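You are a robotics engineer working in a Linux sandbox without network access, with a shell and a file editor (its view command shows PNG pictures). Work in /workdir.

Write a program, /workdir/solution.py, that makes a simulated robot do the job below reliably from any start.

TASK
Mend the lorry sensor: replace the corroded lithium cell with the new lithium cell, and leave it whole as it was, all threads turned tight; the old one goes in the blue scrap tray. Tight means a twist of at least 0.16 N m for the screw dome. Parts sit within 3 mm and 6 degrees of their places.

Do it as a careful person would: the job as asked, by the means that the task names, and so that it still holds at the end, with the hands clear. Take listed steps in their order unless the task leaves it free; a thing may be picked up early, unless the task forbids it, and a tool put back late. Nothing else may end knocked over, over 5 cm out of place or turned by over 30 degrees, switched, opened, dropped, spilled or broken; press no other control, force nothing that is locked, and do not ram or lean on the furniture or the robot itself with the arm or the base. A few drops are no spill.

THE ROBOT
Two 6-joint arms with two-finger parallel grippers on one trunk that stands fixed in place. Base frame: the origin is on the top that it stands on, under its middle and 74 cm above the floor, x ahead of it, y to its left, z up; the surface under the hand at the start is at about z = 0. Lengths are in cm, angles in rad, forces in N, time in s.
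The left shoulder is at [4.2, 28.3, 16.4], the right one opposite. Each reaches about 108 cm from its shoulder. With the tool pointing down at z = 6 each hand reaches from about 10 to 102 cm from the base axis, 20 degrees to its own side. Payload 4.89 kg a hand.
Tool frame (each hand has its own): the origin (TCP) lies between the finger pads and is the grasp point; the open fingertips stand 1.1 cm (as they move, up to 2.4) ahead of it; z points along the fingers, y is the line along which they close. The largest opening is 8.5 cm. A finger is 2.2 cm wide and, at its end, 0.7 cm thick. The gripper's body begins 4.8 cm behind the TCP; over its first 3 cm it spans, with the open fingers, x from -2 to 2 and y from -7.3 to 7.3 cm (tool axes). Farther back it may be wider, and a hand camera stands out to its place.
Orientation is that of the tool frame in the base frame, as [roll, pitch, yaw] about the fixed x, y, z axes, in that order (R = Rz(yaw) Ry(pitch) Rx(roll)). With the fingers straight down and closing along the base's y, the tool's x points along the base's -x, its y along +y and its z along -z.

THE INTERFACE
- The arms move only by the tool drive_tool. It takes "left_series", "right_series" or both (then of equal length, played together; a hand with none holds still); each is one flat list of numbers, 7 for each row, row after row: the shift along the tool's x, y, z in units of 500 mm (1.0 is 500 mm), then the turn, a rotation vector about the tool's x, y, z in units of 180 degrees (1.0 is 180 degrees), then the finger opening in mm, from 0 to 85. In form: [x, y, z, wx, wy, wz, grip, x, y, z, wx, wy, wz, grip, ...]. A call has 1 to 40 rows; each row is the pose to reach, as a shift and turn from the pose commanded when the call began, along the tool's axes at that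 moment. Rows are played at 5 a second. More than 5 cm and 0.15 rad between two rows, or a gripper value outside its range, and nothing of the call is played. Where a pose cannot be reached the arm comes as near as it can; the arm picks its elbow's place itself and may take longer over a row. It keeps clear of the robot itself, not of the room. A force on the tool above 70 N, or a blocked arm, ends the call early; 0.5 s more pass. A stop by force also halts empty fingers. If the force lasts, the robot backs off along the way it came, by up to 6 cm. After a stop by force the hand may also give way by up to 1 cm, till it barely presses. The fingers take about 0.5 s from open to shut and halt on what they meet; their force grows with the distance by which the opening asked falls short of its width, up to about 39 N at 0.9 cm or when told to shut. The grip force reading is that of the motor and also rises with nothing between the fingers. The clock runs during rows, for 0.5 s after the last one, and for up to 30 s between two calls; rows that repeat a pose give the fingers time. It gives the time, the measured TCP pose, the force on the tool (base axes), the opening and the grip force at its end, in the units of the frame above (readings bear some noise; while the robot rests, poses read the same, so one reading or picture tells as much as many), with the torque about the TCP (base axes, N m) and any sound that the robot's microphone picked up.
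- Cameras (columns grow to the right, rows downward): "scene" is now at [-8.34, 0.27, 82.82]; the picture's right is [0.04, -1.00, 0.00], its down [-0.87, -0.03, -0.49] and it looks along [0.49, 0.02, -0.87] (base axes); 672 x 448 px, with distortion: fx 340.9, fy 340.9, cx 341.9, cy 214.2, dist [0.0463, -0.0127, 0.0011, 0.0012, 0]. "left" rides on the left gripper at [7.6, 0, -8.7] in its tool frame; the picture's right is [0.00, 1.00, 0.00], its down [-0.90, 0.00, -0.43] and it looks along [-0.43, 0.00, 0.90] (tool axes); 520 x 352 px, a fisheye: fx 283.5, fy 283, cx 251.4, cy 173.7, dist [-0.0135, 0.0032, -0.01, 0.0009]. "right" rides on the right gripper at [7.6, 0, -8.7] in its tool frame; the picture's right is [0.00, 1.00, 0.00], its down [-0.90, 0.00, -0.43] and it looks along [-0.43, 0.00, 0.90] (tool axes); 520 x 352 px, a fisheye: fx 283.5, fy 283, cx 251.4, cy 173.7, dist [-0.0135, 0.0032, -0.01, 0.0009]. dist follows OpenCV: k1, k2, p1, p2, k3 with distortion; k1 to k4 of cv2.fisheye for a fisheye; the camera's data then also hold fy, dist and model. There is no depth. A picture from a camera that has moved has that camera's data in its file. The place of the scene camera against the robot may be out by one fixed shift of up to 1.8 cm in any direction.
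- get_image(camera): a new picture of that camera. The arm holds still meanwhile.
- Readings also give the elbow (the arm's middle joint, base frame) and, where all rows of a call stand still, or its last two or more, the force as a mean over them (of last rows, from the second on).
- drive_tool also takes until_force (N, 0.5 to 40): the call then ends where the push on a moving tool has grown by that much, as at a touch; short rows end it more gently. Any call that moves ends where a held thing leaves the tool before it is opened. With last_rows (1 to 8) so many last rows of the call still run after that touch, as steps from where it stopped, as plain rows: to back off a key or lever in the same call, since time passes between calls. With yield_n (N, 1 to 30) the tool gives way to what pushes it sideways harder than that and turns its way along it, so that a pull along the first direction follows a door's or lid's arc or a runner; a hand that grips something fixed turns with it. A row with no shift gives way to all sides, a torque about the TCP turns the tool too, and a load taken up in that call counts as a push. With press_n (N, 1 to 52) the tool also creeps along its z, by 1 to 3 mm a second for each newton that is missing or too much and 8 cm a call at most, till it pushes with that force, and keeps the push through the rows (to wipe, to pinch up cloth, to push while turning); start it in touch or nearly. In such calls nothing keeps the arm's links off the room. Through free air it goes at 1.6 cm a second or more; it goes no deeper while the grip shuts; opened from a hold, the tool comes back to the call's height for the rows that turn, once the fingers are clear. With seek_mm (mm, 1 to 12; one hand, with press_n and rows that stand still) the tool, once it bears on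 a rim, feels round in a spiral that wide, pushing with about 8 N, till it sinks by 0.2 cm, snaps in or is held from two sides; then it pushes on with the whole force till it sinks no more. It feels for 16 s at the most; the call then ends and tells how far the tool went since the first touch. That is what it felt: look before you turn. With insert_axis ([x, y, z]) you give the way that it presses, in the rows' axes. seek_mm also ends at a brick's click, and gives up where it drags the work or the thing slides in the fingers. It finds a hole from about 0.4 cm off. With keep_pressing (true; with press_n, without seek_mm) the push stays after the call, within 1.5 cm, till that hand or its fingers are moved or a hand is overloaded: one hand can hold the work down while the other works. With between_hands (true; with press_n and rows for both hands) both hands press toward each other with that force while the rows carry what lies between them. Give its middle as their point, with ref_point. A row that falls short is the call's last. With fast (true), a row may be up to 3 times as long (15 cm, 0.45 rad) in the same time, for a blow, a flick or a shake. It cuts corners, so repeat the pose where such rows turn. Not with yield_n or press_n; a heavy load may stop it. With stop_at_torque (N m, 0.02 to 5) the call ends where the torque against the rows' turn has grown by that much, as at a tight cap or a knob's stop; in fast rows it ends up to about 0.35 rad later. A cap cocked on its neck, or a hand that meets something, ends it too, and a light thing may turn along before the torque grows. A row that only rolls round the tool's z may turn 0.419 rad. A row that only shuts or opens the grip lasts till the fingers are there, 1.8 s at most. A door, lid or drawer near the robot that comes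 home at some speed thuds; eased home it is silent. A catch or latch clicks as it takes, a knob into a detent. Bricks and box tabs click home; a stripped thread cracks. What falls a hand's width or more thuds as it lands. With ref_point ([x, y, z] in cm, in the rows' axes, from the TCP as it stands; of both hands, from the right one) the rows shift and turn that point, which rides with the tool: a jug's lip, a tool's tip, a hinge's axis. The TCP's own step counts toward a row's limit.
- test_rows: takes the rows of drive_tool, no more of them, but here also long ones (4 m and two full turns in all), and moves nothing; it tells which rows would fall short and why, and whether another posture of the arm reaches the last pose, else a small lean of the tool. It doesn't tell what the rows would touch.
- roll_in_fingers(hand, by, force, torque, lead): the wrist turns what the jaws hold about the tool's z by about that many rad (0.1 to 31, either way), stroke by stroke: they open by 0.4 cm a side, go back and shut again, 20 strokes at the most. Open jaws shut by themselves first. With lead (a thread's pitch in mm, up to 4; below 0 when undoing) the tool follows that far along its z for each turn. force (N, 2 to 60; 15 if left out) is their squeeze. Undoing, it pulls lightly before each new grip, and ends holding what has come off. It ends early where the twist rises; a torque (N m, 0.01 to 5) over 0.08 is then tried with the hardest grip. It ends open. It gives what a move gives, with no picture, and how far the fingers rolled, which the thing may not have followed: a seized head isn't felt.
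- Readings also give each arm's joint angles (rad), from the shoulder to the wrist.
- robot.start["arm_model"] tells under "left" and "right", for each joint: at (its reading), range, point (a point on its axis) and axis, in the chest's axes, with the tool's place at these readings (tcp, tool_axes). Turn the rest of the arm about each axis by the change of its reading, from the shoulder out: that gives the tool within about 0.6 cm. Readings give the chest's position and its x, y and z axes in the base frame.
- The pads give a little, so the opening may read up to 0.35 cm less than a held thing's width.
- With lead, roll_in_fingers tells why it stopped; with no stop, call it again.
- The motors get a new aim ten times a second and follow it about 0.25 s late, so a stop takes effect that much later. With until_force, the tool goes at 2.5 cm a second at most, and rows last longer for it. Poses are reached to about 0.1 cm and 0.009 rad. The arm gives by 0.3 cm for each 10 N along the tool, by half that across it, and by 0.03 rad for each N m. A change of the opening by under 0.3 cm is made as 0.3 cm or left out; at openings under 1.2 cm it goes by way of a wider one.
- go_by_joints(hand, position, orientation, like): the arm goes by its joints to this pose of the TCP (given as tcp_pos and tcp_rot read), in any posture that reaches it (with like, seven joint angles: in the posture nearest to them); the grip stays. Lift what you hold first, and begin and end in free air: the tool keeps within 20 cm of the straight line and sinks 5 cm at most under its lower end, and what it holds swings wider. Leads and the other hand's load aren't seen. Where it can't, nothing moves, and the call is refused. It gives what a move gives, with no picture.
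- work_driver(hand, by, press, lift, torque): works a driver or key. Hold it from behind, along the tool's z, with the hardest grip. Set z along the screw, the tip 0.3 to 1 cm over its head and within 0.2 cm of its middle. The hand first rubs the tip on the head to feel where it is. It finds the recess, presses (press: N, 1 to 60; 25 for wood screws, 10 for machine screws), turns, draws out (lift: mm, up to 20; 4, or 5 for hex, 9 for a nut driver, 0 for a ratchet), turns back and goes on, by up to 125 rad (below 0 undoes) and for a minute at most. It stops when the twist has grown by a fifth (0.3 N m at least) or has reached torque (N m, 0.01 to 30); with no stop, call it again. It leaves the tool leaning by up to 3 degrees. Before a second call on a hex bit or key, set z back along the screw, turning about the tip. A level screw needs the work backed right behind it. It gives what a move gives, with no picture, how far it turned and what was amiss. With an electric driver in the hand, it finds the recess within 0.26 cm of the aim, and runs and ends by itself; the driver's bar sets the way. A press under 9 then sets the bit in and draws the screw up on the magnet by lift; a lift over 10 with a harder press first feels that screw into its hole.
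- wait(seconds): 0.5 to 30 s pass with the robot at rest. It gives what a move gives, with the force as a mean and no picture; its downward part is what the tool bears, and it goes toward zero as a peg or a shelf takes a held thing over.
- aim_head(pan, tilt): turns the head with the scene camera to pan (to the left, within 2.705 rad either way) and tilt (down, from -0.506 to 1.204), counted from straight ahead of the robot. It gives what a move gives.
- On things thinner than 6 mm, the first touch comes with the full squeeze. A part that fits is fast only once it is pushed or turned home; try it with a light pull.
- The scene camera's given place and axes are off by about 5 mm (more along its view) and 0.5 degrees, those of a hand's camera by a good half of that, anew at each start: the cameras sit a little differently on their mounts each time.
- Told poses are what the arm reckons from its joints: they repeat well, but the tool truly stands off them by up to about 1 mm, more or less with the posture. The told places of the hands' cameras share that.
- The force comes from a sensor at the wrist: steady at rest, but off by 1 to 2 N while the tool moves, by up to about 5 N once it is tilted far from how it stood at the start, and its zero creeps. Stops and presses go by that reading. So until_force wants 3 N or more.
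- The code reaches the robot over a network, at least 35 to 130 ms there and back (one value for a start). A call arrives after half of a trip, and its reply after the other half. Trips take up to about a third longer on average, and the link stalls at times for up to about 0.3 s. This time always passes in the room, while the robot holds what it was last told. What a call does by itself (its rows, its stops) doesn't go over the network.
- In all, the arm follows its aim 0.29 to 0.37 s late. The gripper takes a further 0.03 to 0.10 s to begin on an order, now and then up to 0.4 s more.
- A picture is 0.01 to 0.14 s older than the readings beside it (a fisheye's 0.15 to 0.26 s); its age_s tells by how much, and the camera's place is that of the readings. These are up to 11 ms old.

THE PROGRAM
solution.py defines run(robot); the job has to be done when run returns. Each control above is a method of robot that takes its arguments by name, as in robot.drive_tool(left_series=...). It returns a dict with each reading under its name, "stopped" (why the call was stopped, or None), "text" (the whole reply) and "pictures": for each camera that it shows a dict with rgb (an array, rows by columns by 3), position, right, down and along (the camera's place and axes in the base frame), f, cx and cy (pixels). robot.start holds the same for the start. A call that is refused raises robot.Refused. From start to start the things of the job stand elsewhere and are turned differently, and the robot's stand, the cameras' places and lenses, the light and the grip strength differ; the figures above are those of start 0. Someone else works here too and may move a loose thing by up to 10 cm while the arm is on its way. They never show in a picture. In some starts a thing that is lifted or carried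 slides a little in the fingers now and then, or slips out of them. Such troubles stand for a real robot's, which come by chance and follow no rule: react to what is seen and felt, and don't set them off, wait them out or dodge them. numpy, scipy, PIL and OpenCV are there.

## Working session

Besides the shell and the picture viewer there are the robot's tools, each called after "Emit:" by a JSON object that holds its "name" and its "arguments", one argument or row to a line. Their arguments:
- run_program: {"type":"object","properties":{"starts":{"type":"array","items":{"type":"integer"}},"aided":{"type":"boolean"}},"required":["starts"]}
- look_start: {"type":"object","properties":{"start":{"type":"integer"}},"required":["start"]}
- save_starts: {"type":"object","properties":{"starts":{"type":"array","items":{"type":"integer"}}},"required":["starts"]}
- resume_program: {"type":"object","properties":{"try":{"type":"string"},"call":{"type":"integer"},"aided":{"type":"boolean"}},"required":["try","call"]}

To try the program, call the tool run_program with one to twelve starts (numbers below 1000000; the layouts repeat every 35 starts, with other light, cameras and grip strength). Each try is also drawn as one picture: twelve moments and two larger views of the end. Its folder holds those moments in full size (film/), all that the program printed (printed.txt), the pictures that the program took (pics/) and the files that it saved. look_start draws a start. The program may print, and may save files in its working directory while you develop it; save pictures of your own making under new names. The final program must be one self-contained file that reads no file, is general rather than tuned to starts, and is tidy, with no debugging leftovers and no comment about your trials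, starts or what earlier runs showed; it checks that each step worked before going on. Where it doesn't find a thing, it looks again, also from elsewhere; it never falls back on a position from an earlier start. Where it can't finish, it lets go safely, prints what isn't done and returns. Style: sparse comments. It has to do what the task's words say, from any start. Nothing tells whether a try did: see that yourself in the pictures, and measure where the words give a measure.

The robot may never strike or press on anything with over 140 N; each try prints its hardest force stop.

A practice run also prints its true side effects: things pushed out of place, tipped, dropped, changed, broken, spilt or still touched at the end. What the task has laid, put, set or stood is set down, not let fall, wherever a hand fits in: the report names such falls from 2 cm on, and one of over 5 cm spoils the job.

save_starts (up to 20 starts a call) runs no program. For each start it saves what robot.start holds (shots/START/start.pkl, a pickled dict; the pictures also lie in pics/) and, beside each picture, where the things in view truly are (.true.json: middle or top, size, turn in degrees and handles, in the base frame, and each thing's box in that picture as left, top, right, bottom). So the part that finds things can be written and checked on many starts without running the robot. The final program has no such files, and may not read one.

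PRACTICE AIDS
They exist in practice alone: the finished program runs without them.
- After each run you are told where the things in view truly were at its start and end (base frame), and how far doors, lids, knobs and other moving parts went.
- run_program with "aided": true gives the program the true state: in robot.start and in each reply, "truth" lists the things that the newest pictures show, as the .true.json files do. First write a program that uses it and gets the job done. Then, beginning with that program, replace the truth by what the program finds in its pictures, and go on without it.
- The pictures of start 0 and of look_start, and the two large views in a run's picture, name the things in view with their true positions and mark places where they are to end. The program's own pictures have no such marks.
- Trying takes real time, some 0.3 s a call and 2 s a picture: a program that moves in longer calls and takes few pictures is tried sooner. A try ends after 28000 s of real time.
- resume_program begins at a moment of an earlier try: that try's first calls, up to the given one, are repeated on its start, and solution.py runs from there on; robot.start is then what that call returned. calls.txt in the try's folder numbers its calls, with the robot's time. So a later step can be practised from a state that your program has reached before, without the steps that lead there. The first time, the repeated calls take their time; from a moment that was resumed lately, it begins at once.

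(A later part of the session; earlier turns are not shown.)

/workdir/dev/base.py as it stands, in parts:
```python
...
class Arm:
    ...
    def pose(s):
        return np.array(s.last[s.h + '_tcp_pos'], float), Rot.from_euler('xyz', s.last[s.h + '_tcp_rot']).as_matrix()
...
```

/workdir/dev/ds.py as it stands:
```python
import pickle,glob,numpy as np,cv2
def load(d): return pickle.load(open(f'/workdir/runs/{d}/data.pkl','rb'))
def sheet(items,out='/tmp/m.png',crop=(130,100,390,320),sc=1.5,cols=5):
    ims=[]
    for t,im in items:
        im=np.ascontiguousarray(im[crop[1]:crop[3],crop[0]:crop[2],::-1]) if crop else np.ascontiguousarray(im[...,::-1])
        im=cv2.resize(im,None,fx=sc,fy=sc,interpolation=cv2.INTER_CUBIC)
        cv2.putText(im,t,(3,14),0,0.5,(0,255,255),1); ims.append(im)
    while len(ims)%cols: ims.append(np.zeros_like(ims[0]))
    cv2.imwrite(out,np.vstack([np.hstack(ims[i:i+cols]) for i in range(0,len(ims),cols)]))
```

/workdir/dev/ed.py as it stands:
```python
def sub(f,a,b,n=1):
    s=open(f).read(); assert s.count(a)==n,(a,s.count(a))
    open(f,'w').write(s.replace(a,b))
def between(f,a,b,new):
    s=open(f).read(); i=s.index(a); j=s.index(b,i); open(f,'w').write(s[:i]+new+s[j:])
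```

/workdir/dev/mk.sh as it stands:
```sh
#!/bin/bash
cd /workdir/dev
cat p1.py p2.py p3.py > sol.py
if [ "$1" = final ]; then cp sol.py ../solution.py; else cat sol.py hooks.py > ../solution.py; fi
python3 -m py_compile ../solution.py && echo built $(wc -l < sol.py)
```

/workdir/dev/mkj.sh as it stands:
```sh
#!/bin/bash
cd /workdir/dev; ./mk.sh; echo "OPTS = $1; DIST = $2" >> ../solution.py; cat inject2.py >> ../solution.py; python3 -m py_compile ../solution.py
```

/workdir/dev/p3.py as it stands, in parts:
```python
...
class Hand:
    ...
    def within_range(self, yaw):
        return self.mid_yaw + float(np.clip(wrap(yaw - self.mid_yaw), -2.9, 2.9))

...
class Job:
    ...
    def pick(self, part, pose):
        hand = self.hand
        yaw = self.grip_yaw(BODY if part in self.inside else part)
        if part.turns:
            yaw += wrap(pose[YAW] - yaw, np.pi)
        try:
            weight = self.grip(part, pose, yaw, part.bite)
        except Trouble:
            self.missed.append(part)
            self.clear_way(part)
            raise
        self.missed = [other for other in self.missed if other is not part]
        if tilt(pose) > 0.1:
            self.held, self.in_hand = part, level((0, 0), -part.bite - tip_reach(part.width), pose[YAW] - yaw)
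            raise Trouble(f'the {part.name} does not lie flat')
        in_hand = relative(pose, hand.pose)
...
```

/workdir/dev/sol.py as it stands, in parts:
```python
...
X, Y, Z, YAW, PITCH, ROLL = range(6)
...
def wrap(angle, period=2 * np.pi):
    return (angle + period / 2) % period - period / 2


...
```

Emit:
{"name": "run_program", "arguments": {
  "starts": [310,311,312,313,314,315,317,318],
  "aided": true
}}

```text
start 310: the program ran to its end; ended at 848 s after 492 calls; force stops 0; side effects: none; picture: runs/036_start310/film.png
truly, at the start (base frame, cm): lorry sensor body middle [27.9, -2.9, 3.2], turned -127.0 degrees; new lithium cell middle [38.4, -5.1, 2.3], turned -90.0 degrees; screw dome middle [27.9, -2.9, 4.4], turned -127.0 degrees; blue scrap tray top [30.4, -16.1, 1.5], turned -90.0 degrees; lorry sensor leaflet middle [59.8, 9.0, 13.3], turned -90.0 degrees; green parts board middle [32.4, 9.9, 1.0], turned -90.0 degrees; scrap tray middle [30.4, -16.1, 2.3], turned -90.0 degrees
truly, at the end (base frame, cm): lorry sensor body middle [28.0, -2.6, 3.2], turned -124.0 degrees; new lithium cell middle [27.9, -2.5, 3.5], turned -113.0 degrees; screw dome middle [28.0, -2.6, 4.4], turned -117.0 degrees; corroded lithium cell middle [30.5, -16.2, 1.9], turned -8.0 degrees; blue scrap tray top [30.4, -16.1, 1.5], turned -90.0 degrees; scrap tray middle [30.4, -16.1, 2.3], turned -90.0 degrees; green parts board middle [32.4, 9.9, 1.0], turned -90.0 degrees; lorry sensor leaflet middle [59.8, 9.0, 13.3], turned -90.0 degrees
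DROP cell clamp out 3.1
t=189 TROUBLE injected
DROP corroded cell out 4.8
t=258 TROUBLE injected
DROP new cell in 4.4
t=436 TROUBLE the new cell does not lie flat
t=522 TROUBLE the fingers did not close on the cell clamp
DROP cell clamp in 5.2
t=682 TROUBLE the radio board has slid in the fingers
t=686 TROUBLE stopped in row 6 (right hand): the held thing left the tool; the commanded pose is now the measured one
The sensor is mended, its dome tightened to 0.53 N m; the corroded cell is in the tray.
t=848 pics 115

start 311: the program ran to its end; ended at 1472 s after 704 calls; force stops 0; side effects: none; picture: runs/036_start311/film.png
truly, at the start (base frame, cm): lorry sensor body middle [29.2, 12.4, 3.2], turned -55.0 degrees; new lithium cell middle [39.0, -6.0, 2.3], turned -90.0 degrees; screw dome middle [29.2, 12.4, 4.4], turned -55.0 degrees; blue scrap tray top [31.0, -17.0, 1.5], turned -90.0 degrees; lorry sensor leaflet middle [59.9, 6.5, 13.3], turned -90.0 degrees; scrap tray middle [31.0, -17.0, 2.3], turned -90.0 degrees; green parts board middle [33.0, 9.0, 1.0], turned -90.0 degrees
truly, at the end (base frame, cm): lorry sensor body middle [29.1, 12.5, 3.2], turned -54.0 degrees; new lithium cell middle [29.1, 12.6, 3.5], turned 74.0 degrees; cell clamp middle [31.3, 9.7, 4.6], turned -53.0 degrees; round radio board middle [26.5, 1.5, 1.6], turned -54.0 degrees; screw dome middle [43.6, 7.0, 3.2], turned -133.0 degrees; corroded lithium cell middle [31.1, -17.1, 1.9], turned -101.0 degrees; blue scrap tray top [31.0, -17.0, 1.5], turned -90.0 degrees; green parts board middle [33.0, 9.0, 1.0], turned -90.0 degrees; scrap tray middle [31.0, -17.0, 2.3], turned -90.0 degrees; lorry sensor leaflet middle [59.9, 6.5, 13.3], turned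 -90.0 degrees
DROP cell clamp out 2.6
t=200 TROUBLE injected
t=286 TROUBLE not found: cell clamp
t=372 TROUBLE not found: cell clamp
t=432 TROUBLE the cell clamp does not lie flat
DROP corroded cell out 4.7
t=472 TROUBLE injected
DROP new cell in 1.3
DROP cell clamp in 2.1
Stopped: not found: cell clamp. Not done: put back the cell clamp; put back the radio board; put on the dome; tighten the dome; check the dome; check the tray.
t=1472 pics 247

start 312: the program ran to its end; ended at 638 s after 416 calls; force stops 0; side effects: none; picture: runs/036_start312/film.png
truly, at the start (base frame, cm): lorry sensor body middle [33.2, 14.6, 3.2], turned -34.0 degrees; new lithium cell middle [39.0, -6.0, 2.3], turned -90.0 degrees; screw dome middle [33.2, 14.6, 4.4], turned -34.0 degrees; blue scrap tray top [29.4, -4.8, 1.5], turned 117.0 degrees; lorry sensor leaflet middle [60.2, 7.9, 13.3], turned -90.0 degrees; scrap tray middle [29.4, -4.8, 2.3], turned 117.0 degrees; green parts board middle [33.0, 9.0, 1.0], turned -90.0 degrees
truly, at the end (base frame, cm): lorry sensor body middle [33.4, 14.8, 3.2], turned -34.0 degrees; new lithium cell middle [31.1, 2.6, 2.3], turned 68.0 degrees; cell clamp middle [42.3, 6.4, 1.5], turned -36.0 degrees; round radio board middle [42.3, 19.4, 1.6], turned -34.0 degrees; screw dome middle [27.2, 7.9, 3.2], turned -112.0 degrees; corroded lithium cell middle [29.3, -4.9, 1.9], turned -34.0 degrees; blue scrap tray top [29.4, -4.8, 1.5], turned 117.0 degrees; green parts board middle [33.0, 9.0, 1.0], turned -90.0 degrees; scrap tray middle [29.4, -4.8, 2.3], turned 117.0 degrees; lorry sensor leaflet middle [60.2, 7.9, 13.3], turned -90.0 degrees
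DROP cell clamp out 1.0
t=199 TROUBLE injected
DROP corroded cell out 0.8
t=262 TROUBLE injected
DROP new cell in 2.2
t=366 TROUBLE the fingers met something on the way to the new cell
t=424 TROUBLE not found: new cell
t=450 TROUBLE not found: new cell
t=477 TROUBLE the arm fell short of its aim
t=635 TROUBLE the arm fell short of its aim
Stopped: the arm fell short of its aim. Not done: put in the new cell; put back the cell clamp; put back the radio board; put on the dome; tighten the dome; check the dome; check the tray.
t=638 pics 136

start 313: the program ran to its end; ended at 703 s after 367 calls; force stops 0; side effects: none; picture: runs/036_start313/film.png
truly, at the start (base frame, cm): lorry sensor body middle [39.0, 8.8, 3.2], turned -110.0 degrees; new lithium cell middle [38.4, -1.6, 2.3], turned -90.0 degrees; screw dome middle [39.0, 8.8, 4.4], turned -110.0 degrees; blue scrap tray top [30.3, -12.5, 1.5], turned -90.0 degrees; lorry sensor leaflet middle [59.9, 7.7, 13.3], turned -90.0 degrees; scrap tray middle [30.3, -12.5, 2.3], turned -90.0 degrees
truly, at the end (base frame, cm): lorry sensor body middle [38.9, 8.7, 3.2], turned -109.0 degrees; new lithium cell middle [39.0, 5.6, 3.1], turned -96.0 degrees; cell clamp middle [32.9, 18.5, 1.5], turned -110.0 degrees; round radio board middle [30.0, -0.1, 1.6], turned -109.0 degrees; screw dome middle [29.9, 9.9, 3.2], turned 174.0 degrees; corroded lithium cell middle [30.4, -12.7, 1.9], turned -117.0 degrees; blue scrap tray top [30.3, -12.5, 1.5], turned -90.0 degrees; green parts board middle [32.5, 13.4, 1.0], turned -90.0 degrees; scrap tray middle [30.3, -12.5, 2.3], turned -90.0 degrees; lorry sensor leaflet middle [59.9, 7.7, 13.3], turned -90.0 degrees
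DROP cell clamp out 1.5
t=200 TROUBLE injected
DROP corroded cell out 5.8
t=257 TROUBLE injected
t=323 TROUBLE the corroded cell does not lie flat
DROP new cell in 1.7
t=450 TROUBLE the fingers met something on the way to the new cell
t=481 TROUBLE the fingers met something on the way to the new cell
Stopped: the fingers met something on the way to the new cell. Not done: put in the new cell; put back the cell clamp; put back the radio board; put on the dome; tighten the dome; check the dome; check the tray.
t=703 pics 88

start 314: the program ran to its end; ended at 1170 s after 643 calls; force stops 0; side effects: none; picture: runs/036_start314/film.png
truly, at the start (base frame, cm): lorry sensor body middle [40.2, -1.5, 3.2], turned -98.0 degrees; new lithium cell middle [38.2, -13.1, 2.3], turned -91.0 degrees; screw dome middle [40.2, -1.5, 4.4], turned -98.0 degrees; blue scrap tray top [30.1, -24.1, 1.5], turned -91.0 degrees; lorry sensor leaflet middle [59.8, 4.0, 13.3], turned -90.0 degrees; scrap tray middle [30.1, -24.1, 2.3], turned -91.0 degrees; green parts board middle [32.4, 1.9, 1.0], turned -91.0 degrees
truly, at the end (base frame, cm): lorry sensor body middle [40.4, -1.5, 3.2], turned -94.0 degrees; new lithium cell middle [40.4, -1.4, 3.5], turned -107.0 degrees; screw dome middle [40.4, -1.5, 4.4], turned -92.0 degrees; corroded lithium cell middle [30.2, -24.1, 1.9], turned 59.0 degrees; blue scrap tray top [30.1, -24.0, 1.5], turned -91.0 degrees; scrap tray middle [30.1, -24.0, 2.3], turned -91.0 degrees; green parts board middle [32.4, 1.9, 1.0], turned -91.0 degrees; lorry sensor leaflet middle [59.8, 4.0, 13.3], turned -90.0 degrees
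DROP cell clamp out 5.3
t=187 TROUBLE injected
DROP corroded cell out 3.3
t=246 TROUBLE injected
t=302 TROUBLE the fingers met something on the way to the corroded cell
t=372 TROUBLE the fingers met something on the way to the corroded cell
t=448 TROUBLE the fingers did not close on the corroded cell
DROP new cell in 4.6
t=738 TROUBLE the new cell does not lie flat
DROP cell clamp in 2.3
t=894 TROUBLE the fingers met something on the way to the cell clamp
The sensor is mended, its dome tightened to 0.46 N m; the corroded cell is in the tray.
t=1170 pics 146

start 315: the program ran to its end; ended at 933 s after 458 calls; force stops 0; side effects: none; picture: runs/036_start315/film.png
truly, at the start (base frame, cm): lorry sensor body middle [26.9, -1.4, 3.2], turned -105.0 degrees; new lithium cell middle [37.9, -7.0, 2.3], turned -90.0 degrees; screw dome middle [26.9, -1.4, 4.4], turned -105.0 degrees; blue scrap tray top [29.8, -18.0, 1.5], turned -90.0 degrees; lorry sensor leaflet middle [59.9, 4.7, 13.3], turned -90.0 degrees; green parts board middle [31.9, 8.0, 1.0], turned -90.0 degrees
truly, at the end (base frame, cm): lorry sensor body middle [27.0, -1.4, 3.2], turned -104.0 degrees; new lithium cell middle [27.0, -1.4, 3.5], turned 150.0 degrees; cell clamp middle [31.1, -4.2, 1.5], turned -107.0 degrees; round radio board middle [29.7, 10.6, 1.6], turned -104.0 degrees; screw dome middle [36.8, 2.0, 3.2], turned 177.0 degrees; corroded lithium cell middle [29.7, -18.0, 1.9], turned -105.0 degrees; blue scrap tray top [29.8, -18.0, 1.5], turned -90.0 degrees; green parts board middle [31.9, 8.0, 1.0], turned -90.0 degrees; scrap tray middle [29.8, -18.0, 2.3], turned -90.0 degrees; lorry sensor leaflet middle [59.9, 4.7, 13.3], turned -90.0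 degrees
DROP cell clamp out 2.7
t=188 TROUBLE injected
DROP corroded cell out 1.6
t=259 TROUBLE injected
DROP new cell in 3.7
t=360 TROUBLE the fingers met something on the way to the new cell
DROP cell clamp in 3.9
t=548 TROUBLE the fingers met something on the way to the cell clamp
t=594 TROUBLE the fingers met something on the way to the cell clamp
Stopped: the fingers met something on the way to the cell clamp. Not done: put back the cell clamp; put back the radio board; put on the dome; tighten the dome; check the dome; check the tray.
t=933 pics 121

start 317: the program ran to its end; ended at 838 s after 501 calls; force stops 0; side effects: none; picture: runs/036_start317/film.png
truly, at the start (base frame, cm): lorry sensor body middle [37.2, 7.7, 3.2], turned -47.0 degrees; new lithium cell middle [39.0, -6.0, 2.3], turned -90.0 degrees; screw dome middle [37.2, 7.7, 4.4], turned -47.0 degrees; blue scrap tray top [29.3, -5.7, 1.5], turned -99.0 degrees; lorry sensor leaflet middle [59.8, 9.0, 13.3], turned -90.0 degrees; scrap tray middle [29.3, -5.7, 2.3], turned -99.0 degrees; green parts board middle [33.0, 9.0, 1.0], turned -90.0 degrees
truly, at the end (base frame, cm): lorry sensor body middle [37.4, 8.2, 3.2], turned -43.0 degrees; new lithium cell middle [37.3, 8.3, 3.5], turned 50.0 degrees; screw dome middle [37.4, 8.2, 4.4], turned -42.0 degrees; corroded lithium cell middle [29.4, -5.5, 1.9], turned -36.0 degrees; blue scrap tray top [29.3, -5.7, 1.5], turned -99.0 degrees; scrap tray middle [29.3, -5.7, 2.3], turned -99.0 degrees; green parts board middle [33.0, 9.0, 1.0], turned -90.0 degrees; lorry sensor leaflet middle [59.8, 9.0, 13.3], turned -90.0 degrees
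DROP cell clamp out 1.5
t=195 TROUBLE injected
DROP corroded cell out 1.1
t=260 TROUBLE injected
t=320 TROUBLE the corroded cell does not lie flat
DROP new cell in 4.1
DROP cell clamp in 1.3
t=614 TROUBLE the cell clamp does not lie flat
The sensor is mended, its dome tightened to 0.51 N m; the corroded cell is in the tray.
t=838 pics 100

start 318: the program ran to its end; ended at 929 s after 454 calls; force stops 0; side effects: none; picture: runs/036_start318/film.png
truly, at the start (base frame, cm): lorry sensor body middle [30.5, 3.2, 3.2], turned -105.0 degrees; new lithium cell middle [39.0, -16.0, 2.3], turned -90.0 degrees; screw dome middle [30.5, 3.2, 4.4], turned -105.0 degrees; blue scrap tray top [31.0, -27.0, 1.5], turned -90.0 degrees; scrap tray middle [31.0, -27.0, 2.3], turned -90.0 degrees; lorry sensor leaflet middle [59.8, -1.0, 13.3], turned -90.0 degrees; green parts board middle [33.0, -1.0, 1.0], turned -90.0 degrees
truly, at the end (base frame, cm): lorry sensor body middle [30.6, 3.1, 3.2], turned -104.0 degrees; new lithium cell middle [39.0, -16.0, 2.3], turned -90.0 degrees; cell clamp middle [34.6, -0.9, 1.5], turned -106.0 degrees; round radio board middle [40.9, 7.1, 1.6], turned -104.0 degrees; screw dome middle [41.9, -1.2, 3.2], turned 178.0 degrees; corroded lithium cell middle [30.7, 3.1, 3.5], turned -105.0 degrees; blue scrap tray top [31.0, -27.0, 1.5], turned -90.0 degrees; lorry sensor leaflet middle [59.8, -1.0, 13.3], turned -90.0 degrees; green parts board middle [33.0, -1.0, 1.0], turned -90.0 degrees; scrap tray middle [31.0, -27.0, 2.3], turned -90.0 degrees
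DROP cell clamp out 3.7
t=188 TROUBLE injected
t=243 TROUBLE the fingers met something on the way to the cell clamp
t=316 TROUBLE the fingers met something on the way to the cell clamp
Stopped: the fingers met something on the way to the cell clamp. Not done: take out the cell clamp; put the corroded cell in the tray; put in the new cell; put back the cell clamp; put back the radio board; put on the dome; tighten the dome; check the dome; check the tray.
t=929 pics 105
```

```bash
cd /workdir/dev; grep -B6 -m1 "fell short" ../runs/036_start312/log.txt | cut -c1-520; grep "TROUBLE" ../runs/036_start312/log.txt | cut -c1-130; python3 - <<'E'
import ds
it=[]
for r,t,nm in (('036_start312',372,'new lithium cell'),('036_start313',430,'new lithium cell'),('036_start315',540,'cell clamp'),('036_start311',900,'cell clamp')):
    D=ds.load(r); n=[i for i,d in enumerate(D) if d['t']>t][0]
    print(n, D[n]['truth'].get(nm))
    it+=[(r[-3:]+' '+str(n+i),D[n+i]['pic']['rgb']) for i in (-1,0)]
ds.sheet(it,crop=(110,70,410,330),sc=1.1,cols=4)
E
```

```text
 469.3          shares 0.64 0.72 0.43 0.61 0.57 0.55 0.55 0.59 0.64 0.67 0.53 0.53 0.48 0.64 0.57 0.67 0.65 0.61 0.52 0.49 0.60 0.43 0.41 0.53 0.62 0.51
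 471.0      = spot view77 new cell [18.09 13.32  1.46  2.54] 14 -> None
 471.0          shares 0.42 0.42
 471.0      > survey [new cell]
 474.9       = spot view78 new cell [33.  9.] 43 -> None
 474.9           shares 0.48 0.51 0.74 0.47 0.56 0.41 0.53 0.66 0.71 0.44 0.55 0.53 0.71 0.47 0.56
 477.4       !! TROUBLE the arm fell short of its aim [34.47 -6.95 20.94  0.05] t: 477.4
 199.4    !! TROUBLE injected [34.32 11.9   8.56  2.54] 
 262.1    !! TROUBLE injected [32.76 11.91  8.52  2.54] 
 328.4     !! TROUBLE injected [33.44 14.14  8.43  2.21] 
 365.6     !! TROUBLE the fingers met something on the way to the new cell [39.38  9.41  4.36  2.07] 
 424.5       !! TROUBLE not found: new cell [26.96  6.17 21.05  0.  ] 
 449.8       !! TROUBLE not found: new cell [26.93  6.2  20.97  0.  ] 
 477.4       !! TROUBLE the arm fell short of its aim [34.47 -6.95 20.94  0.05] t: 477.4
 514.6       !! TROUBLE not found: new cell [27.5   5.83 20.95  0.03] 
 559.8       !! TROUBLE not found: new cell [27.47  5.87 20.97  0.03] 
 603.5       !! TROUBLE not found: new cell [27.53  5.89 20.94  0.03] 
 634.7     !! TROUBLE the arm fell short of its aim [18.88 12.61  9.95 -1.48] t: 634.7
 636.4     !! TROUBLE the arm fell short of its aim [18.89 12.61  9.94 -1.46] t: 636.4
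44 {'name': 'new lithium cell', 'centre': [31.1, 2.6, 2.3], 'size': [2.4, 2.4, 0.8], 'yaw': 68.0, 'tilt': 90, 'foot_top_z': [0.7, 4.0]}
52 {'name': 'new lithium cell', 'centre': [39.0, 5.6, 3.2], 'size': [2.4, 2.4, 0.8], 'yaw': -96.0, 'tilt': 26, 'foot_top_z': [2.3, 4.1]}
68 {'name': 'cell clamp', 'centre': [31.1, -4.2, 1.5], 'size': [4.6, 1.4, 0.8], 'yaw': -107.0, 'tilt': 0, 'foot_top_z': [1.1, 1.9]}
132 {'name': 'cell clamp', 'centre': [31.3, 9.7, 4.6], 'size': [4.6, 1.4, 0.8], 'yaw': -53.0, 'tilt': 16, 'foot_top_z': [3.6, 5.6]}
```

View /tmp/m.png

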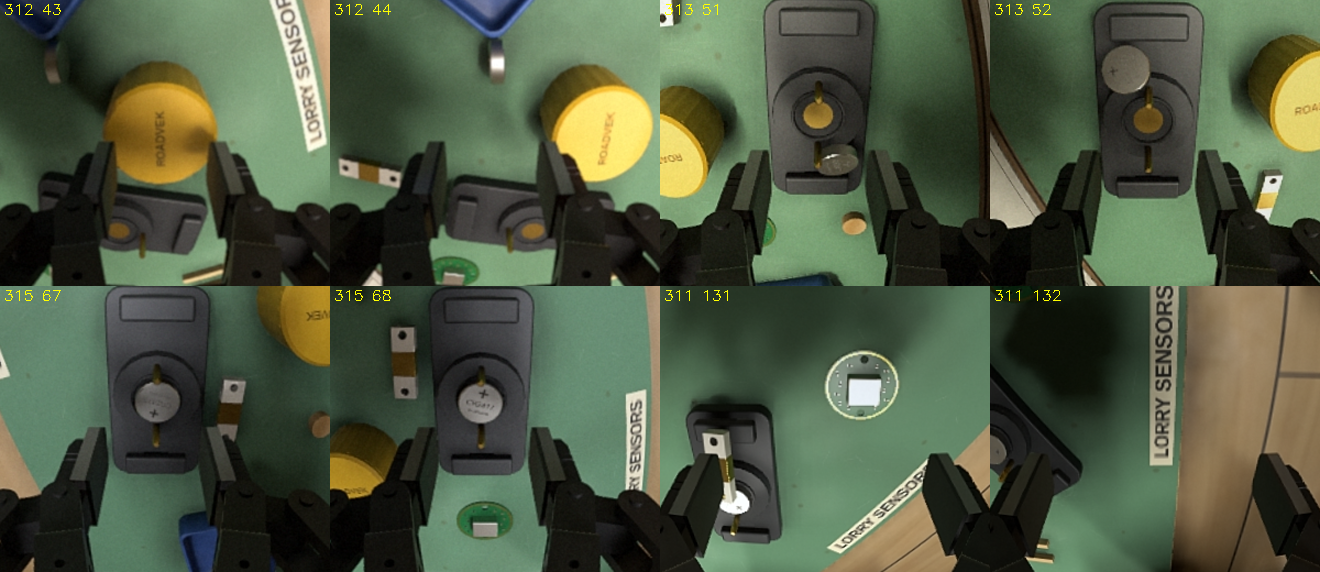

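```bash
cd /workdir/dev; python3 - <<'E'
from ed import *
f='p3.py'
sub(f,'''            yaw += wrap(pose[YAW] - yaw, np.pi)
''','''            yaw += wrap(pose[YAW] - yaw, np.pi)
        elif part not in self.inside:
            yaw = hand.within_range(yaw + 0.8 * (self.missed.count(part) // 2))
''')
E
./mkj.sh "[(DOME,False),(DOME,True),(RADIO,False),(RADIO,True)]" "(0,7.0)"
```

```text
built 1021
```

Emit:
{"name": "run_program", "arguments": {
  "starts": [319,320,323,324,200,201,202,203],
  "aided": true
}}

```text
start 319: the program ran to its end; ended at 362 s after 178 calls; force stops 0; side effects: none; picture: runs/037_start319/film.png
truly, at the start (base frame, cm): lorry sensor body middle [37.7, 13.2, 3.2], turned -103.0 degrees; new lithium cell middle [39.0, -6.0, 2.3], turned -90.0 degrees; screw dome middle [37.7, 13.2, 4.4], turned -103.0 degrees; blue scrap tray top [29.2, -1.2, 1.5], turned 151.0 degrees; lorry sensor leaflet middle [60.0, 8.5, 13.3], turned -90.0 degrees; scrap tray middle [29.2, -1.2, 2.3], turned 151.0 degrees; green parts board middle [33.0, 9.0, 1.0], turned -90.0 degrees
truly, at the end (base frame, cm): lorry sensor body middle [37.8, 13.2, 3.2], turned -102.0 degrees; new lithium cell middle [39.0, -6.0, 2.3], turned -90.0 degrees; round radio board middle [37.8, 13.2, 5.2], turned -102.0 degrees; screw dome middle [28.4, 11.5, 3.2], turned 23.0 degrees; blue scrap tray top [29.2, -1.2, 1.5], turned 151.0 degrees; green parts board middle [33.0, 9.0, 1.0], turned -90.0 degrees; lorry sensor leaflet middle [60.0, 8.5, 13.3], turned -90.0 degrees; scrap tray middle [29.2, -1.2, 2.3], turned 151.0 degrees
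DROP screw dome out 3.0
t=125 TROUBLE injected
t=146 TROUBLE the fingers did not close on the screw dome
t=173 TROUBLE the fingers did not close on the screw dome
Stopped: the fingers did not close on the screw dome. Not done: unscrew the dome and take it off; take out the radio board; take out the cell clamp; put the corroded cell in the tray; put in the new cell; put back the cell clamp; put back the radio board; put on the dome; tighten the dome; check the dome; check the tray.
t=362 pics 21

start 320: the program ran to its end; ended at 712 s after 422 calls; force stops 0; side effects: none; picture: runs/037_start320/film.png
truly, at the start (base frame, cm): lorry sensor body middle [36.6, 6.8, 3.2], turned -134.0 degrees; new lithium cell middle [39.0, -11.0, 2.3], turned -90.0 degrees; screw dome middle [36.6, 6.8, 4.4], turned -134.0 degrees; blue scrap tray top [31.0, -22.0, 1.5], turned -90.0 degrees; lorry sensor leaflet middle [59.8, 4.0, 13.3], turned -90.0 degrees; scrap tray middle [31.0, -22.0, 2.3], turned -90.0 degrees; green parts board middle [33.0, 4.0, 1.0], turned -90.0 degrees
truly, at the end (base frame, cm): lorry sensor body middle [37.1, 6.9, 3.2], turned -89.0 degrees; new lithium cell middle [37.1, 7.0, 3.5], turned -89.0 degrees; screw dome middle [37.1, 6.9, 4.4], turned -89.0 degrees; corroded lithium cell middle [31.1, -22.0, 1.9], turned -93.0 degrees; blue scrap tray top [31.0, -22.0, 1.5], turned -90.0 degrees; scrap tray middle [31.0, -22.0, 2.3], turned -90.0 degrees; green parts board middle [33.0, 4.0, 1.0], turned -90.0 degrees; lorry sensor leaflet middle [59.8, 4.0, 13.3], turned -90.0 degrees
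DROP screw dome out 0.8
t=124 TROUBLE injected
t=149 TROUBLE the dome does not come loose
DROP radio board out 6.1
t=249 TROUBLE injected
t=286 TROUBLE the radio board does not lie flat
DROP radio board in 1.5
DROP screw dome in 4.9
The sensor is mended, its dome tightened to 0.58 N m; the corroded cell is in the tray.
t=712 pics 86

start 323: the program ran to its end; ended at 365 s after 178 calls; force stops 0; side effects: none; picture: runs/037_start323/film.png
truly, at the start (base frame, cm): lorry sensor body middle [40.1, 11.3, 3.2], turned -90.0 degrees; new lithium cell middle [37.0, -4.1, 2.3], turned -90.0 degrees; screw dome middle [40.1, 11.3, 4.4], turned -90.0 degrees; blue scrap tray top [29.1, -15.1, 1.5], turned -90.0 degrees; lorry sensor leaflet middle [59.8, 9.0, 13.3], turned -90.0 degrees; scrap tray middle [29.1, -15.1, 2.3], turned -90.0 degrees
truly, at the end (base frame, cm): lorry sensor body middle [40.2, 11.4, 3.2], turned -88.0 degrees; new lithium cell middle [37.0, -4.0, 2.3], turned -90.0 degrees; round radio board middle [40.2, 11.4, 5.2], turned -88.0 degrees; screw dome middle [29.6, 11.4, 3.2], turned 3.0 degrees; blue scrap tray top [29.1, -15.1, 1.5], turned -90.0 degrees; lorry sensor leaflet middle [59.8, 9.0, 13.3], turned -90.0 degrees; green parts board middle [30.9, 10.9, 1.0], turned -90.0 degrees; scrap tray middle [29.1, -15.1, 2.3], turned -90.0 degrees
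DROP screw dome out 0.8
t=125 TROUBLE injected
t=146 TROUBLE the fingers did not close on the screw dome
t=173 TROUBLE the fingers did not close on the screw dome
Stopped: the fingers did not close on the screw dome. Not done: unscrew the dome and take it off; take out the radio board; take out the cell clamp; put the corroded cell in the tray; put in the new cell; put back the cell clamp; put back the radio board; put on the dome; tighten the dome; check the dome; check the tray.
t=365 pics 21

start 324: the program ran to its end; ended at 745 s after 438 calls; force stops 0; side effects: none; picture: runs/037_start324/film.png
truly, at the start (base frame, cm): lorry sensor body middle [40.2, 8.1, 3.2], turned -74.0 degrees; new lithium cell middle [37.2, -3.8, 2.3], turned -90.0 degrees; screw dome middle [40.2, 8.1, 4.4], turned -74.0 degrees; blue scrap tray top [29.3, -14.8, 1.5], turned -90.0 degrees; lorry sensor leaflet middle [59.3, 9.3, 13.3], turned -90.0 degrees; scrap tray middle [29.3, -14.8, 2.3], turned -90.0 degrees; green parts board middle [31.1, 11.2, 1.0], turned -90.0 degrees
truly, at the end (base frame, cm): lorry sensor body middle [40.4, 8.3, 3.2], turned -72.0 degrees; new lithium cell middle [40.4, 8.3, 3.5], turned -70.0 degrees; screw dome middle [40.4, 8.3, 4.4], turned -72.0 degrees; corroded lithium cell middle [29.3, -14.9, 1.9], turned -74.0 degrees; blue scrap tray top [29.3, -14.8, 1.5], turned -90.0 degrees; scrap tray middle [29.3, -14.8, 2.3], turned -90.0 degrees; green parts board middle [31.2, 11.2, 1.0], turned -90.0 degrees; lorry sensor leaflet middle [59.3, 9.3, 13.3], turned -90.0 degrees
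DROP screw dome out 6.9
t=128 TROUBLE injected
t=148 TROUBLE the screw dome does not lie flat
DROP radio board out 4.4
t=189 TROUBLE injected
t=232 TROUBLE the fingers met something on the way to the radio board
t=300 TROUBLE the radio board does not lie flat
DROP radio board in 6.0
DROP screw dome in 6.5
The sensor is mended, its dome tightened to 0.65 N m; the corroded cell is in the tray.
t=745 pics 93

start 200: the program ran to its end; ended at 316 s after 160 calls; force stops 0; side effects: none; picture: runs/037_start200/film.png
truly, at the start (base frame, cm): lorry sensor body middle [29.8, 17.0, 3.2], turned -137.0 degrees; new lithium cell middle [39.0, -6.0, 2.3], turned -90.0 degrees; screw dome middle [29.8, 17.0, 4.4], turned -137.0 degrees; blue scrap tray top [31.0, -17.0, 1.5], turned -90.0 degrees; lorry sensor leaflet middle [59.8, 9.0, 13.3], turned -90.0 degrees; scrap tray middle [31.0, -17.0, 2.3], turned -90.0 degrees; green parts board middle [33.0, 9.0, 1.0], turned -90.0 degrees
truly, at the end (base frame, cm): lorry sensor body middle [29.7, 17.0, 3.2], turned -136.0 degrees; new lithium cell middle [39.0, -6.0, 2.3], turned -90.0 degrees; round radio board middle [29.7, 17.0, 5.2], turned -136.0 degrees; screw dome middle [37.2, 9.4, 3.2], turned -54.0 degrees; blue scrap tray top [31.0, -17.0, 1.5], turned -90.0 degrees; green parts board middle [33.0, 9.0, 1.0], turned -90.0 degrees; lorry sensor leaflet middle [59.8, 9.0, 13.3], turned -90.0 degrees; scrap tray middle [31.0, -17.0, 2.3], turned -90.0 degrees
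DROP screw dome out 3.2
t=119 TROUBLE injected
t=138 TROUBLE the fingers did not close on the screw dome
t=160 TROUBLE the fingers did not close on the screw dome
Stopped: the fingers did not close on the screw dome. Not done: unscrew the dome and take it off; take out the radio board; take out the cell clamp; put the corroded cell in the tray; put in the new cell; put back the cell clamp; put back the radio board; put on the dome; tighten the dome; check the dome; check the tray.
t=316 pics 21

start 201: the program ran to its end; ended at 955 s after 533 calls; force stops 0; side effects: none; picture: runs/037_start201/film.png
truly, at the start (base frame, cm): lorry sensor body middle [36.8, 20.7, 3.2], turned -127.0 degrees; new lithium cell middle [39.0, -1.0, 2.3], turned -90.0 degrees; screw dome middle [36.8, 20.7, 4.4], turned -127.0 degrees; blue scrap tray top [31.0, -12.0, 1.5], turned -90.0 degrees; lorry sensor leaflet middle [59.8, 14.0, 13.3], turned -90.0 degrees; scrap tray middle [31.0, -12.0, 2.3], turned -90.0 degrees; green parts board middle [33.0, 14.0, 1.0], turned -90.0 degrees
truly, at the end (base frame, cm): lorry sensor body middle [36.8, 20.7, 3.2], turned -126.0 degrees; new lithium cell middle [36.8, 20.8, 3.5], turned -126.0 degrees; cell clamp middle [36.8, 20.8, 4.3], turned -126.0 degrees; round radio board middle [34.4, 18.7, 4.5], turned -138.0 degrees; screw dome middle [43.7, 13.8, 3.2], turned 154.0 degrees; corroded lithium cell middle [30.9, -12.0, 1.9], turned -125.0 degrees; blue scrap tray top [31.0, -12.0, 1.5], turned -90.0 degrees; green parts board middle [33.0, 14.0, 1.0], turned -90.0 degrees; scrap tray middle [31.0, -12.0, 2.3], turned -90.0 degrees; lorry sensor leaflet middle [59.8, 14.0, 13.3], turned -90.0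 degrees
DROP screw dome out 6.8
t=122 TROUBLE injected
t=142 TROUBLE the screw dome does not lie flat
DROP radio board out 6.4
t=184 TROUBLE injected
DROP radio board in 1.2
t=470 TROUBLE not found: radio board
t=531 TROUBLE not found: radio board
Stopped: not found: radio board. Not done: put back the radio board; put on the dome; tighten the dome; check the dome; check the tray.
t=955 pics 173

start 202: the program ran to its end; ended at 911 s after 518 calls; force stops 0; side effects: none; picture: runs/037_start202/film.png
truly, at the start (base frame, cm): lorry sensor body middle [42.5, 14.1, 3.2], turned -60.0 degrees; new lithium cell middle [39.0, -1.0, 2.3], turned -90.0 degrees; screw dome middle [42.5, 14.1, 4.4], turned -60.0 degrees; blue scrap tray top [29.3, -2.2, 1.5], turned -153.0 degrees; lorry sensor leaflet middle [59.8, 14.0, 13.3], turned -90.0 degrees; scrap tray middle [29.3, -2.2, 2.3], turned -153.0 degrees; green parts board middle [33.0, 14.0, 1.0], turned -90.0 degrees
truly, at the end (base frame, cm): lorry sensor body middle [42.8, 14.4, 3.2], turned -26.0 degrees; new lithium cell middle [42.8, 14.4, 3.5], turned 31.0 degrees; screw dome middle [42.8, 14.4, 4.4], turned -27.0 degrees; corroded lithium cell middle [29.4, -2.3, 1.9], turned -35.0 degrees; blue scrap tray top [29.3, -2.2, 1.5], turned -153.0 degrees; scrap tray middle [29.3, -2.2, 2.3], turned -153.0 degrees; green parts board middle [33.0, 14.0, 1.0], turned -90.0 degrees; lorry sensor leaflet middle [59.8, 14.0, 13.3], turned -90.0 degrees
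DROP screw dome out 0.3
t=125 TROUBLE injected
t=153 TROUBLE the dome does not come loose
DROP radio board out 6.3
t=258 TROUBLE injected
t=297 TROUBLE the fingers met something on the way to the radio board
t=367 TROUBLE the radio board does not lie flat
t=516 TROUBLE the fingers did not close on the cell clamp
DROP radio board in 3.1
t=642 TROUBLE the radio board does not lie flat
DROP screw dome in 5.1
t=759 TROUBLE the screw dome does not lie flat
The sensor is mended, its dome tightened to 0.47 N m; the corroded cell is in the tray.
t=910 pics 99

start 203: the program ran to its end; ended at 1405 s after 927 calls; force stops 0; side effects: none; picture: runs/037_start203/film.png
truly, at the start (base frame, cm): lorry sensor body middle [29.5, 19.5, 3.2], turned -53.0 degrees; new lithium cell middle [39.0, -1.0, 2.3], turned -90.0 degrees; screw dome middle [29.5, 19.5, 4.4], turned -53.0 degrees; blue scrap tray top [31.0, -12.0, 1.5], turned -90.0 degrees; lorry sensor leaflet middle [60.2, 12.2, 13.3], turned -90.0 degrees; scrap tray middle [31.0, -12.0, 2.3], turned -90.0 degrees; green parts board middle [33.0, 14.0, 1.0], turned -90.0 degrees
truly, at the end (base frame, cm): lorry sensor body middle [29.4, 19.6, 3.2], turned -52.0 degrees; new lithium cell middle [29.4, 19.6, 3.5], turned -53.0 degrees; round radio board middle [29.4, 19.7, 5.2], turned -52.0 degrees; screw dome middle [39.6, 21.8, 3.2], turned 169.0 degrees; corroded lithium cell middle [30.9, -11.9, 1.9], turned -52.0 degrees; blue scrap tray top [31.0, -12.0, 1.5], turned -90.0 degrees; green parts board middle [33.0, 14.0, 1.0], turned -90.0 degrees; lorry sensor leaflet middle [60.2, 12.2, 13.3], turned -90.0 degrees; scrap tray middle [31.0, -12.0, 2.3], turned -90.0 degrees
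DROP screw dome out 4.6
t=128 TROUBLE injected
DROP radio board out 5.9
t=170 TROUBLE injected
t=213 TROUBLE the radio board does not lie flat
t=216 TROUBLE stopped in row 5 (right hand): the held thing left the tool; the commanded pose is now the measured one
t=274 TROUBLE the radio board does not lie flat
t=445 TROUBLE the fingers did not close on the radio board
DROP radio board in 2.9
DROP screw dome in 3.9
t=669 TROUBLE the screw dome does not lie flat
t=760 TROUBLE the screw dome does not go in
t=854 TROUBLE the screw dome does not go in
Stopped: the screw dome does not go in. Not done: put on the dome; tighten the dome; check the dome; check the tray.
t=1405 pics 136
```

```bash
cd /workdir/dev; python3 - <<'E'
import ds
it=[]
for r,t,nm in (('037_start203',650,'screw dome'),('037_start203',700,'screw dome'),('037_start201',405,'round radio board'),('037_start203',200,'round radio board')):
    D=ds.load(r); n=[i for i,d in enumerate(D) if d['t']>t][0]
    print(n, D[n]['truth'].get(nm))
    it+=[(r[-3:]+' '+str(n+i),D[n+i]['pic']['rgb']) for i in (-1,0)]
ds.sheet(it,crop=(110,70,410,330),sc=1.1,cols=4)
E
awk '$1>200 && $1<218' ../runs/037_start203/log.txt | grep -v "shares\|sensor body\|weigh" | cut -c1-150 | head -20
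```

```text
83 {'name': 'screw dome', 'centre': [26.9, 14.2, 3.8], 'size': [5.8, 5.8, 4.1], 'yaw': 165.0, 'tilt': 165, 'foot_top_z': [0.7, 6.9]}
89 {'name': 'screw dome', 'centre': [25.4, 10.1, 3.2], 'size': [5.8, 5.8, 4.1], 'yaw': 165.0, 'tilt': 180, 'foot_top_z': [1.1, 5.2]}
56 {'name': 'round radio board', 'centre': [34.4, 18.7, 4.5], 'size': [4.7, 4.8, 1.1], 'yaw': -138.0, 'tilt': 52, 'foot_top_z': [2.3, 6.7]}
23 {'name': 'round radio board', 'centre': [32.7, 21.4, 2.8], 'size': [4.7, 4.8, 1.1], 'yaw': -68.0, 'tilt': 34, 'foot_top_z': [0.9, 4.8]}
 202.2      fit radio board [view22,view23] [32.45 21.35  2.2   1.93] -> [32.76 21.81  1.66  1.67] 0.26
 202.2      fit radio board [view22,view23] [32.45 21.35  2.2   1.93] -> [32.46 21.3   2.29  1.94] 0.94
 202.2   > pick radio board [32.46 21.3   2.29  1.94]
 207.1        #113 {'until_force': 6} [33.68, 22.01, 4.92] y1.95 F [0.3, 0.4, -0.3] M 0.01 op 3.4  
 208.5        #114 {'until_force': 6} [33.71, 22.02, 4.66] y1.94 F [0.2, 0.9, 2.6] M 0.05 op 3.45  
 212.9        #117  [33.82, 22.02, 4.68] y1.94 F [2.2, 1.1, 4.2] M 0.06 op 2.05  
 212.9    = grip radio board [32.46 21.3   2.29  1.94] 1.94 0.32 -> -2.40
 212.9    !! TROUBLE the radio board does not lie flat [33.82 22.02  4.68  1.93] 
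 212.9  > recover
 214.3      #118  [33.82, 22.03, 4.68] y1.94 F [2.0, 1.5, 4.4] M 0.07 op 2.05  
 214.3   > park
 215.8       #119  [33.72, 21.9, 8.4] y1.94 F [0.0, 0.2, -1.1] M 0.0 op 0.0 stopped in row 5 (right hand): the held thing left the tool; the comma 
 215.8    !! TROUBLE stopped in row 5 (right hand): the held thing left the tool; the commanded pose is now the measured one [33.72 21.9   8.4   1.93]
 215.8  > recover
 217.2      #120  [33.7, 21.91, 8.39] y1.94 F [0.3, -0.1, -1.2] M -0.02 op 0.0  
```

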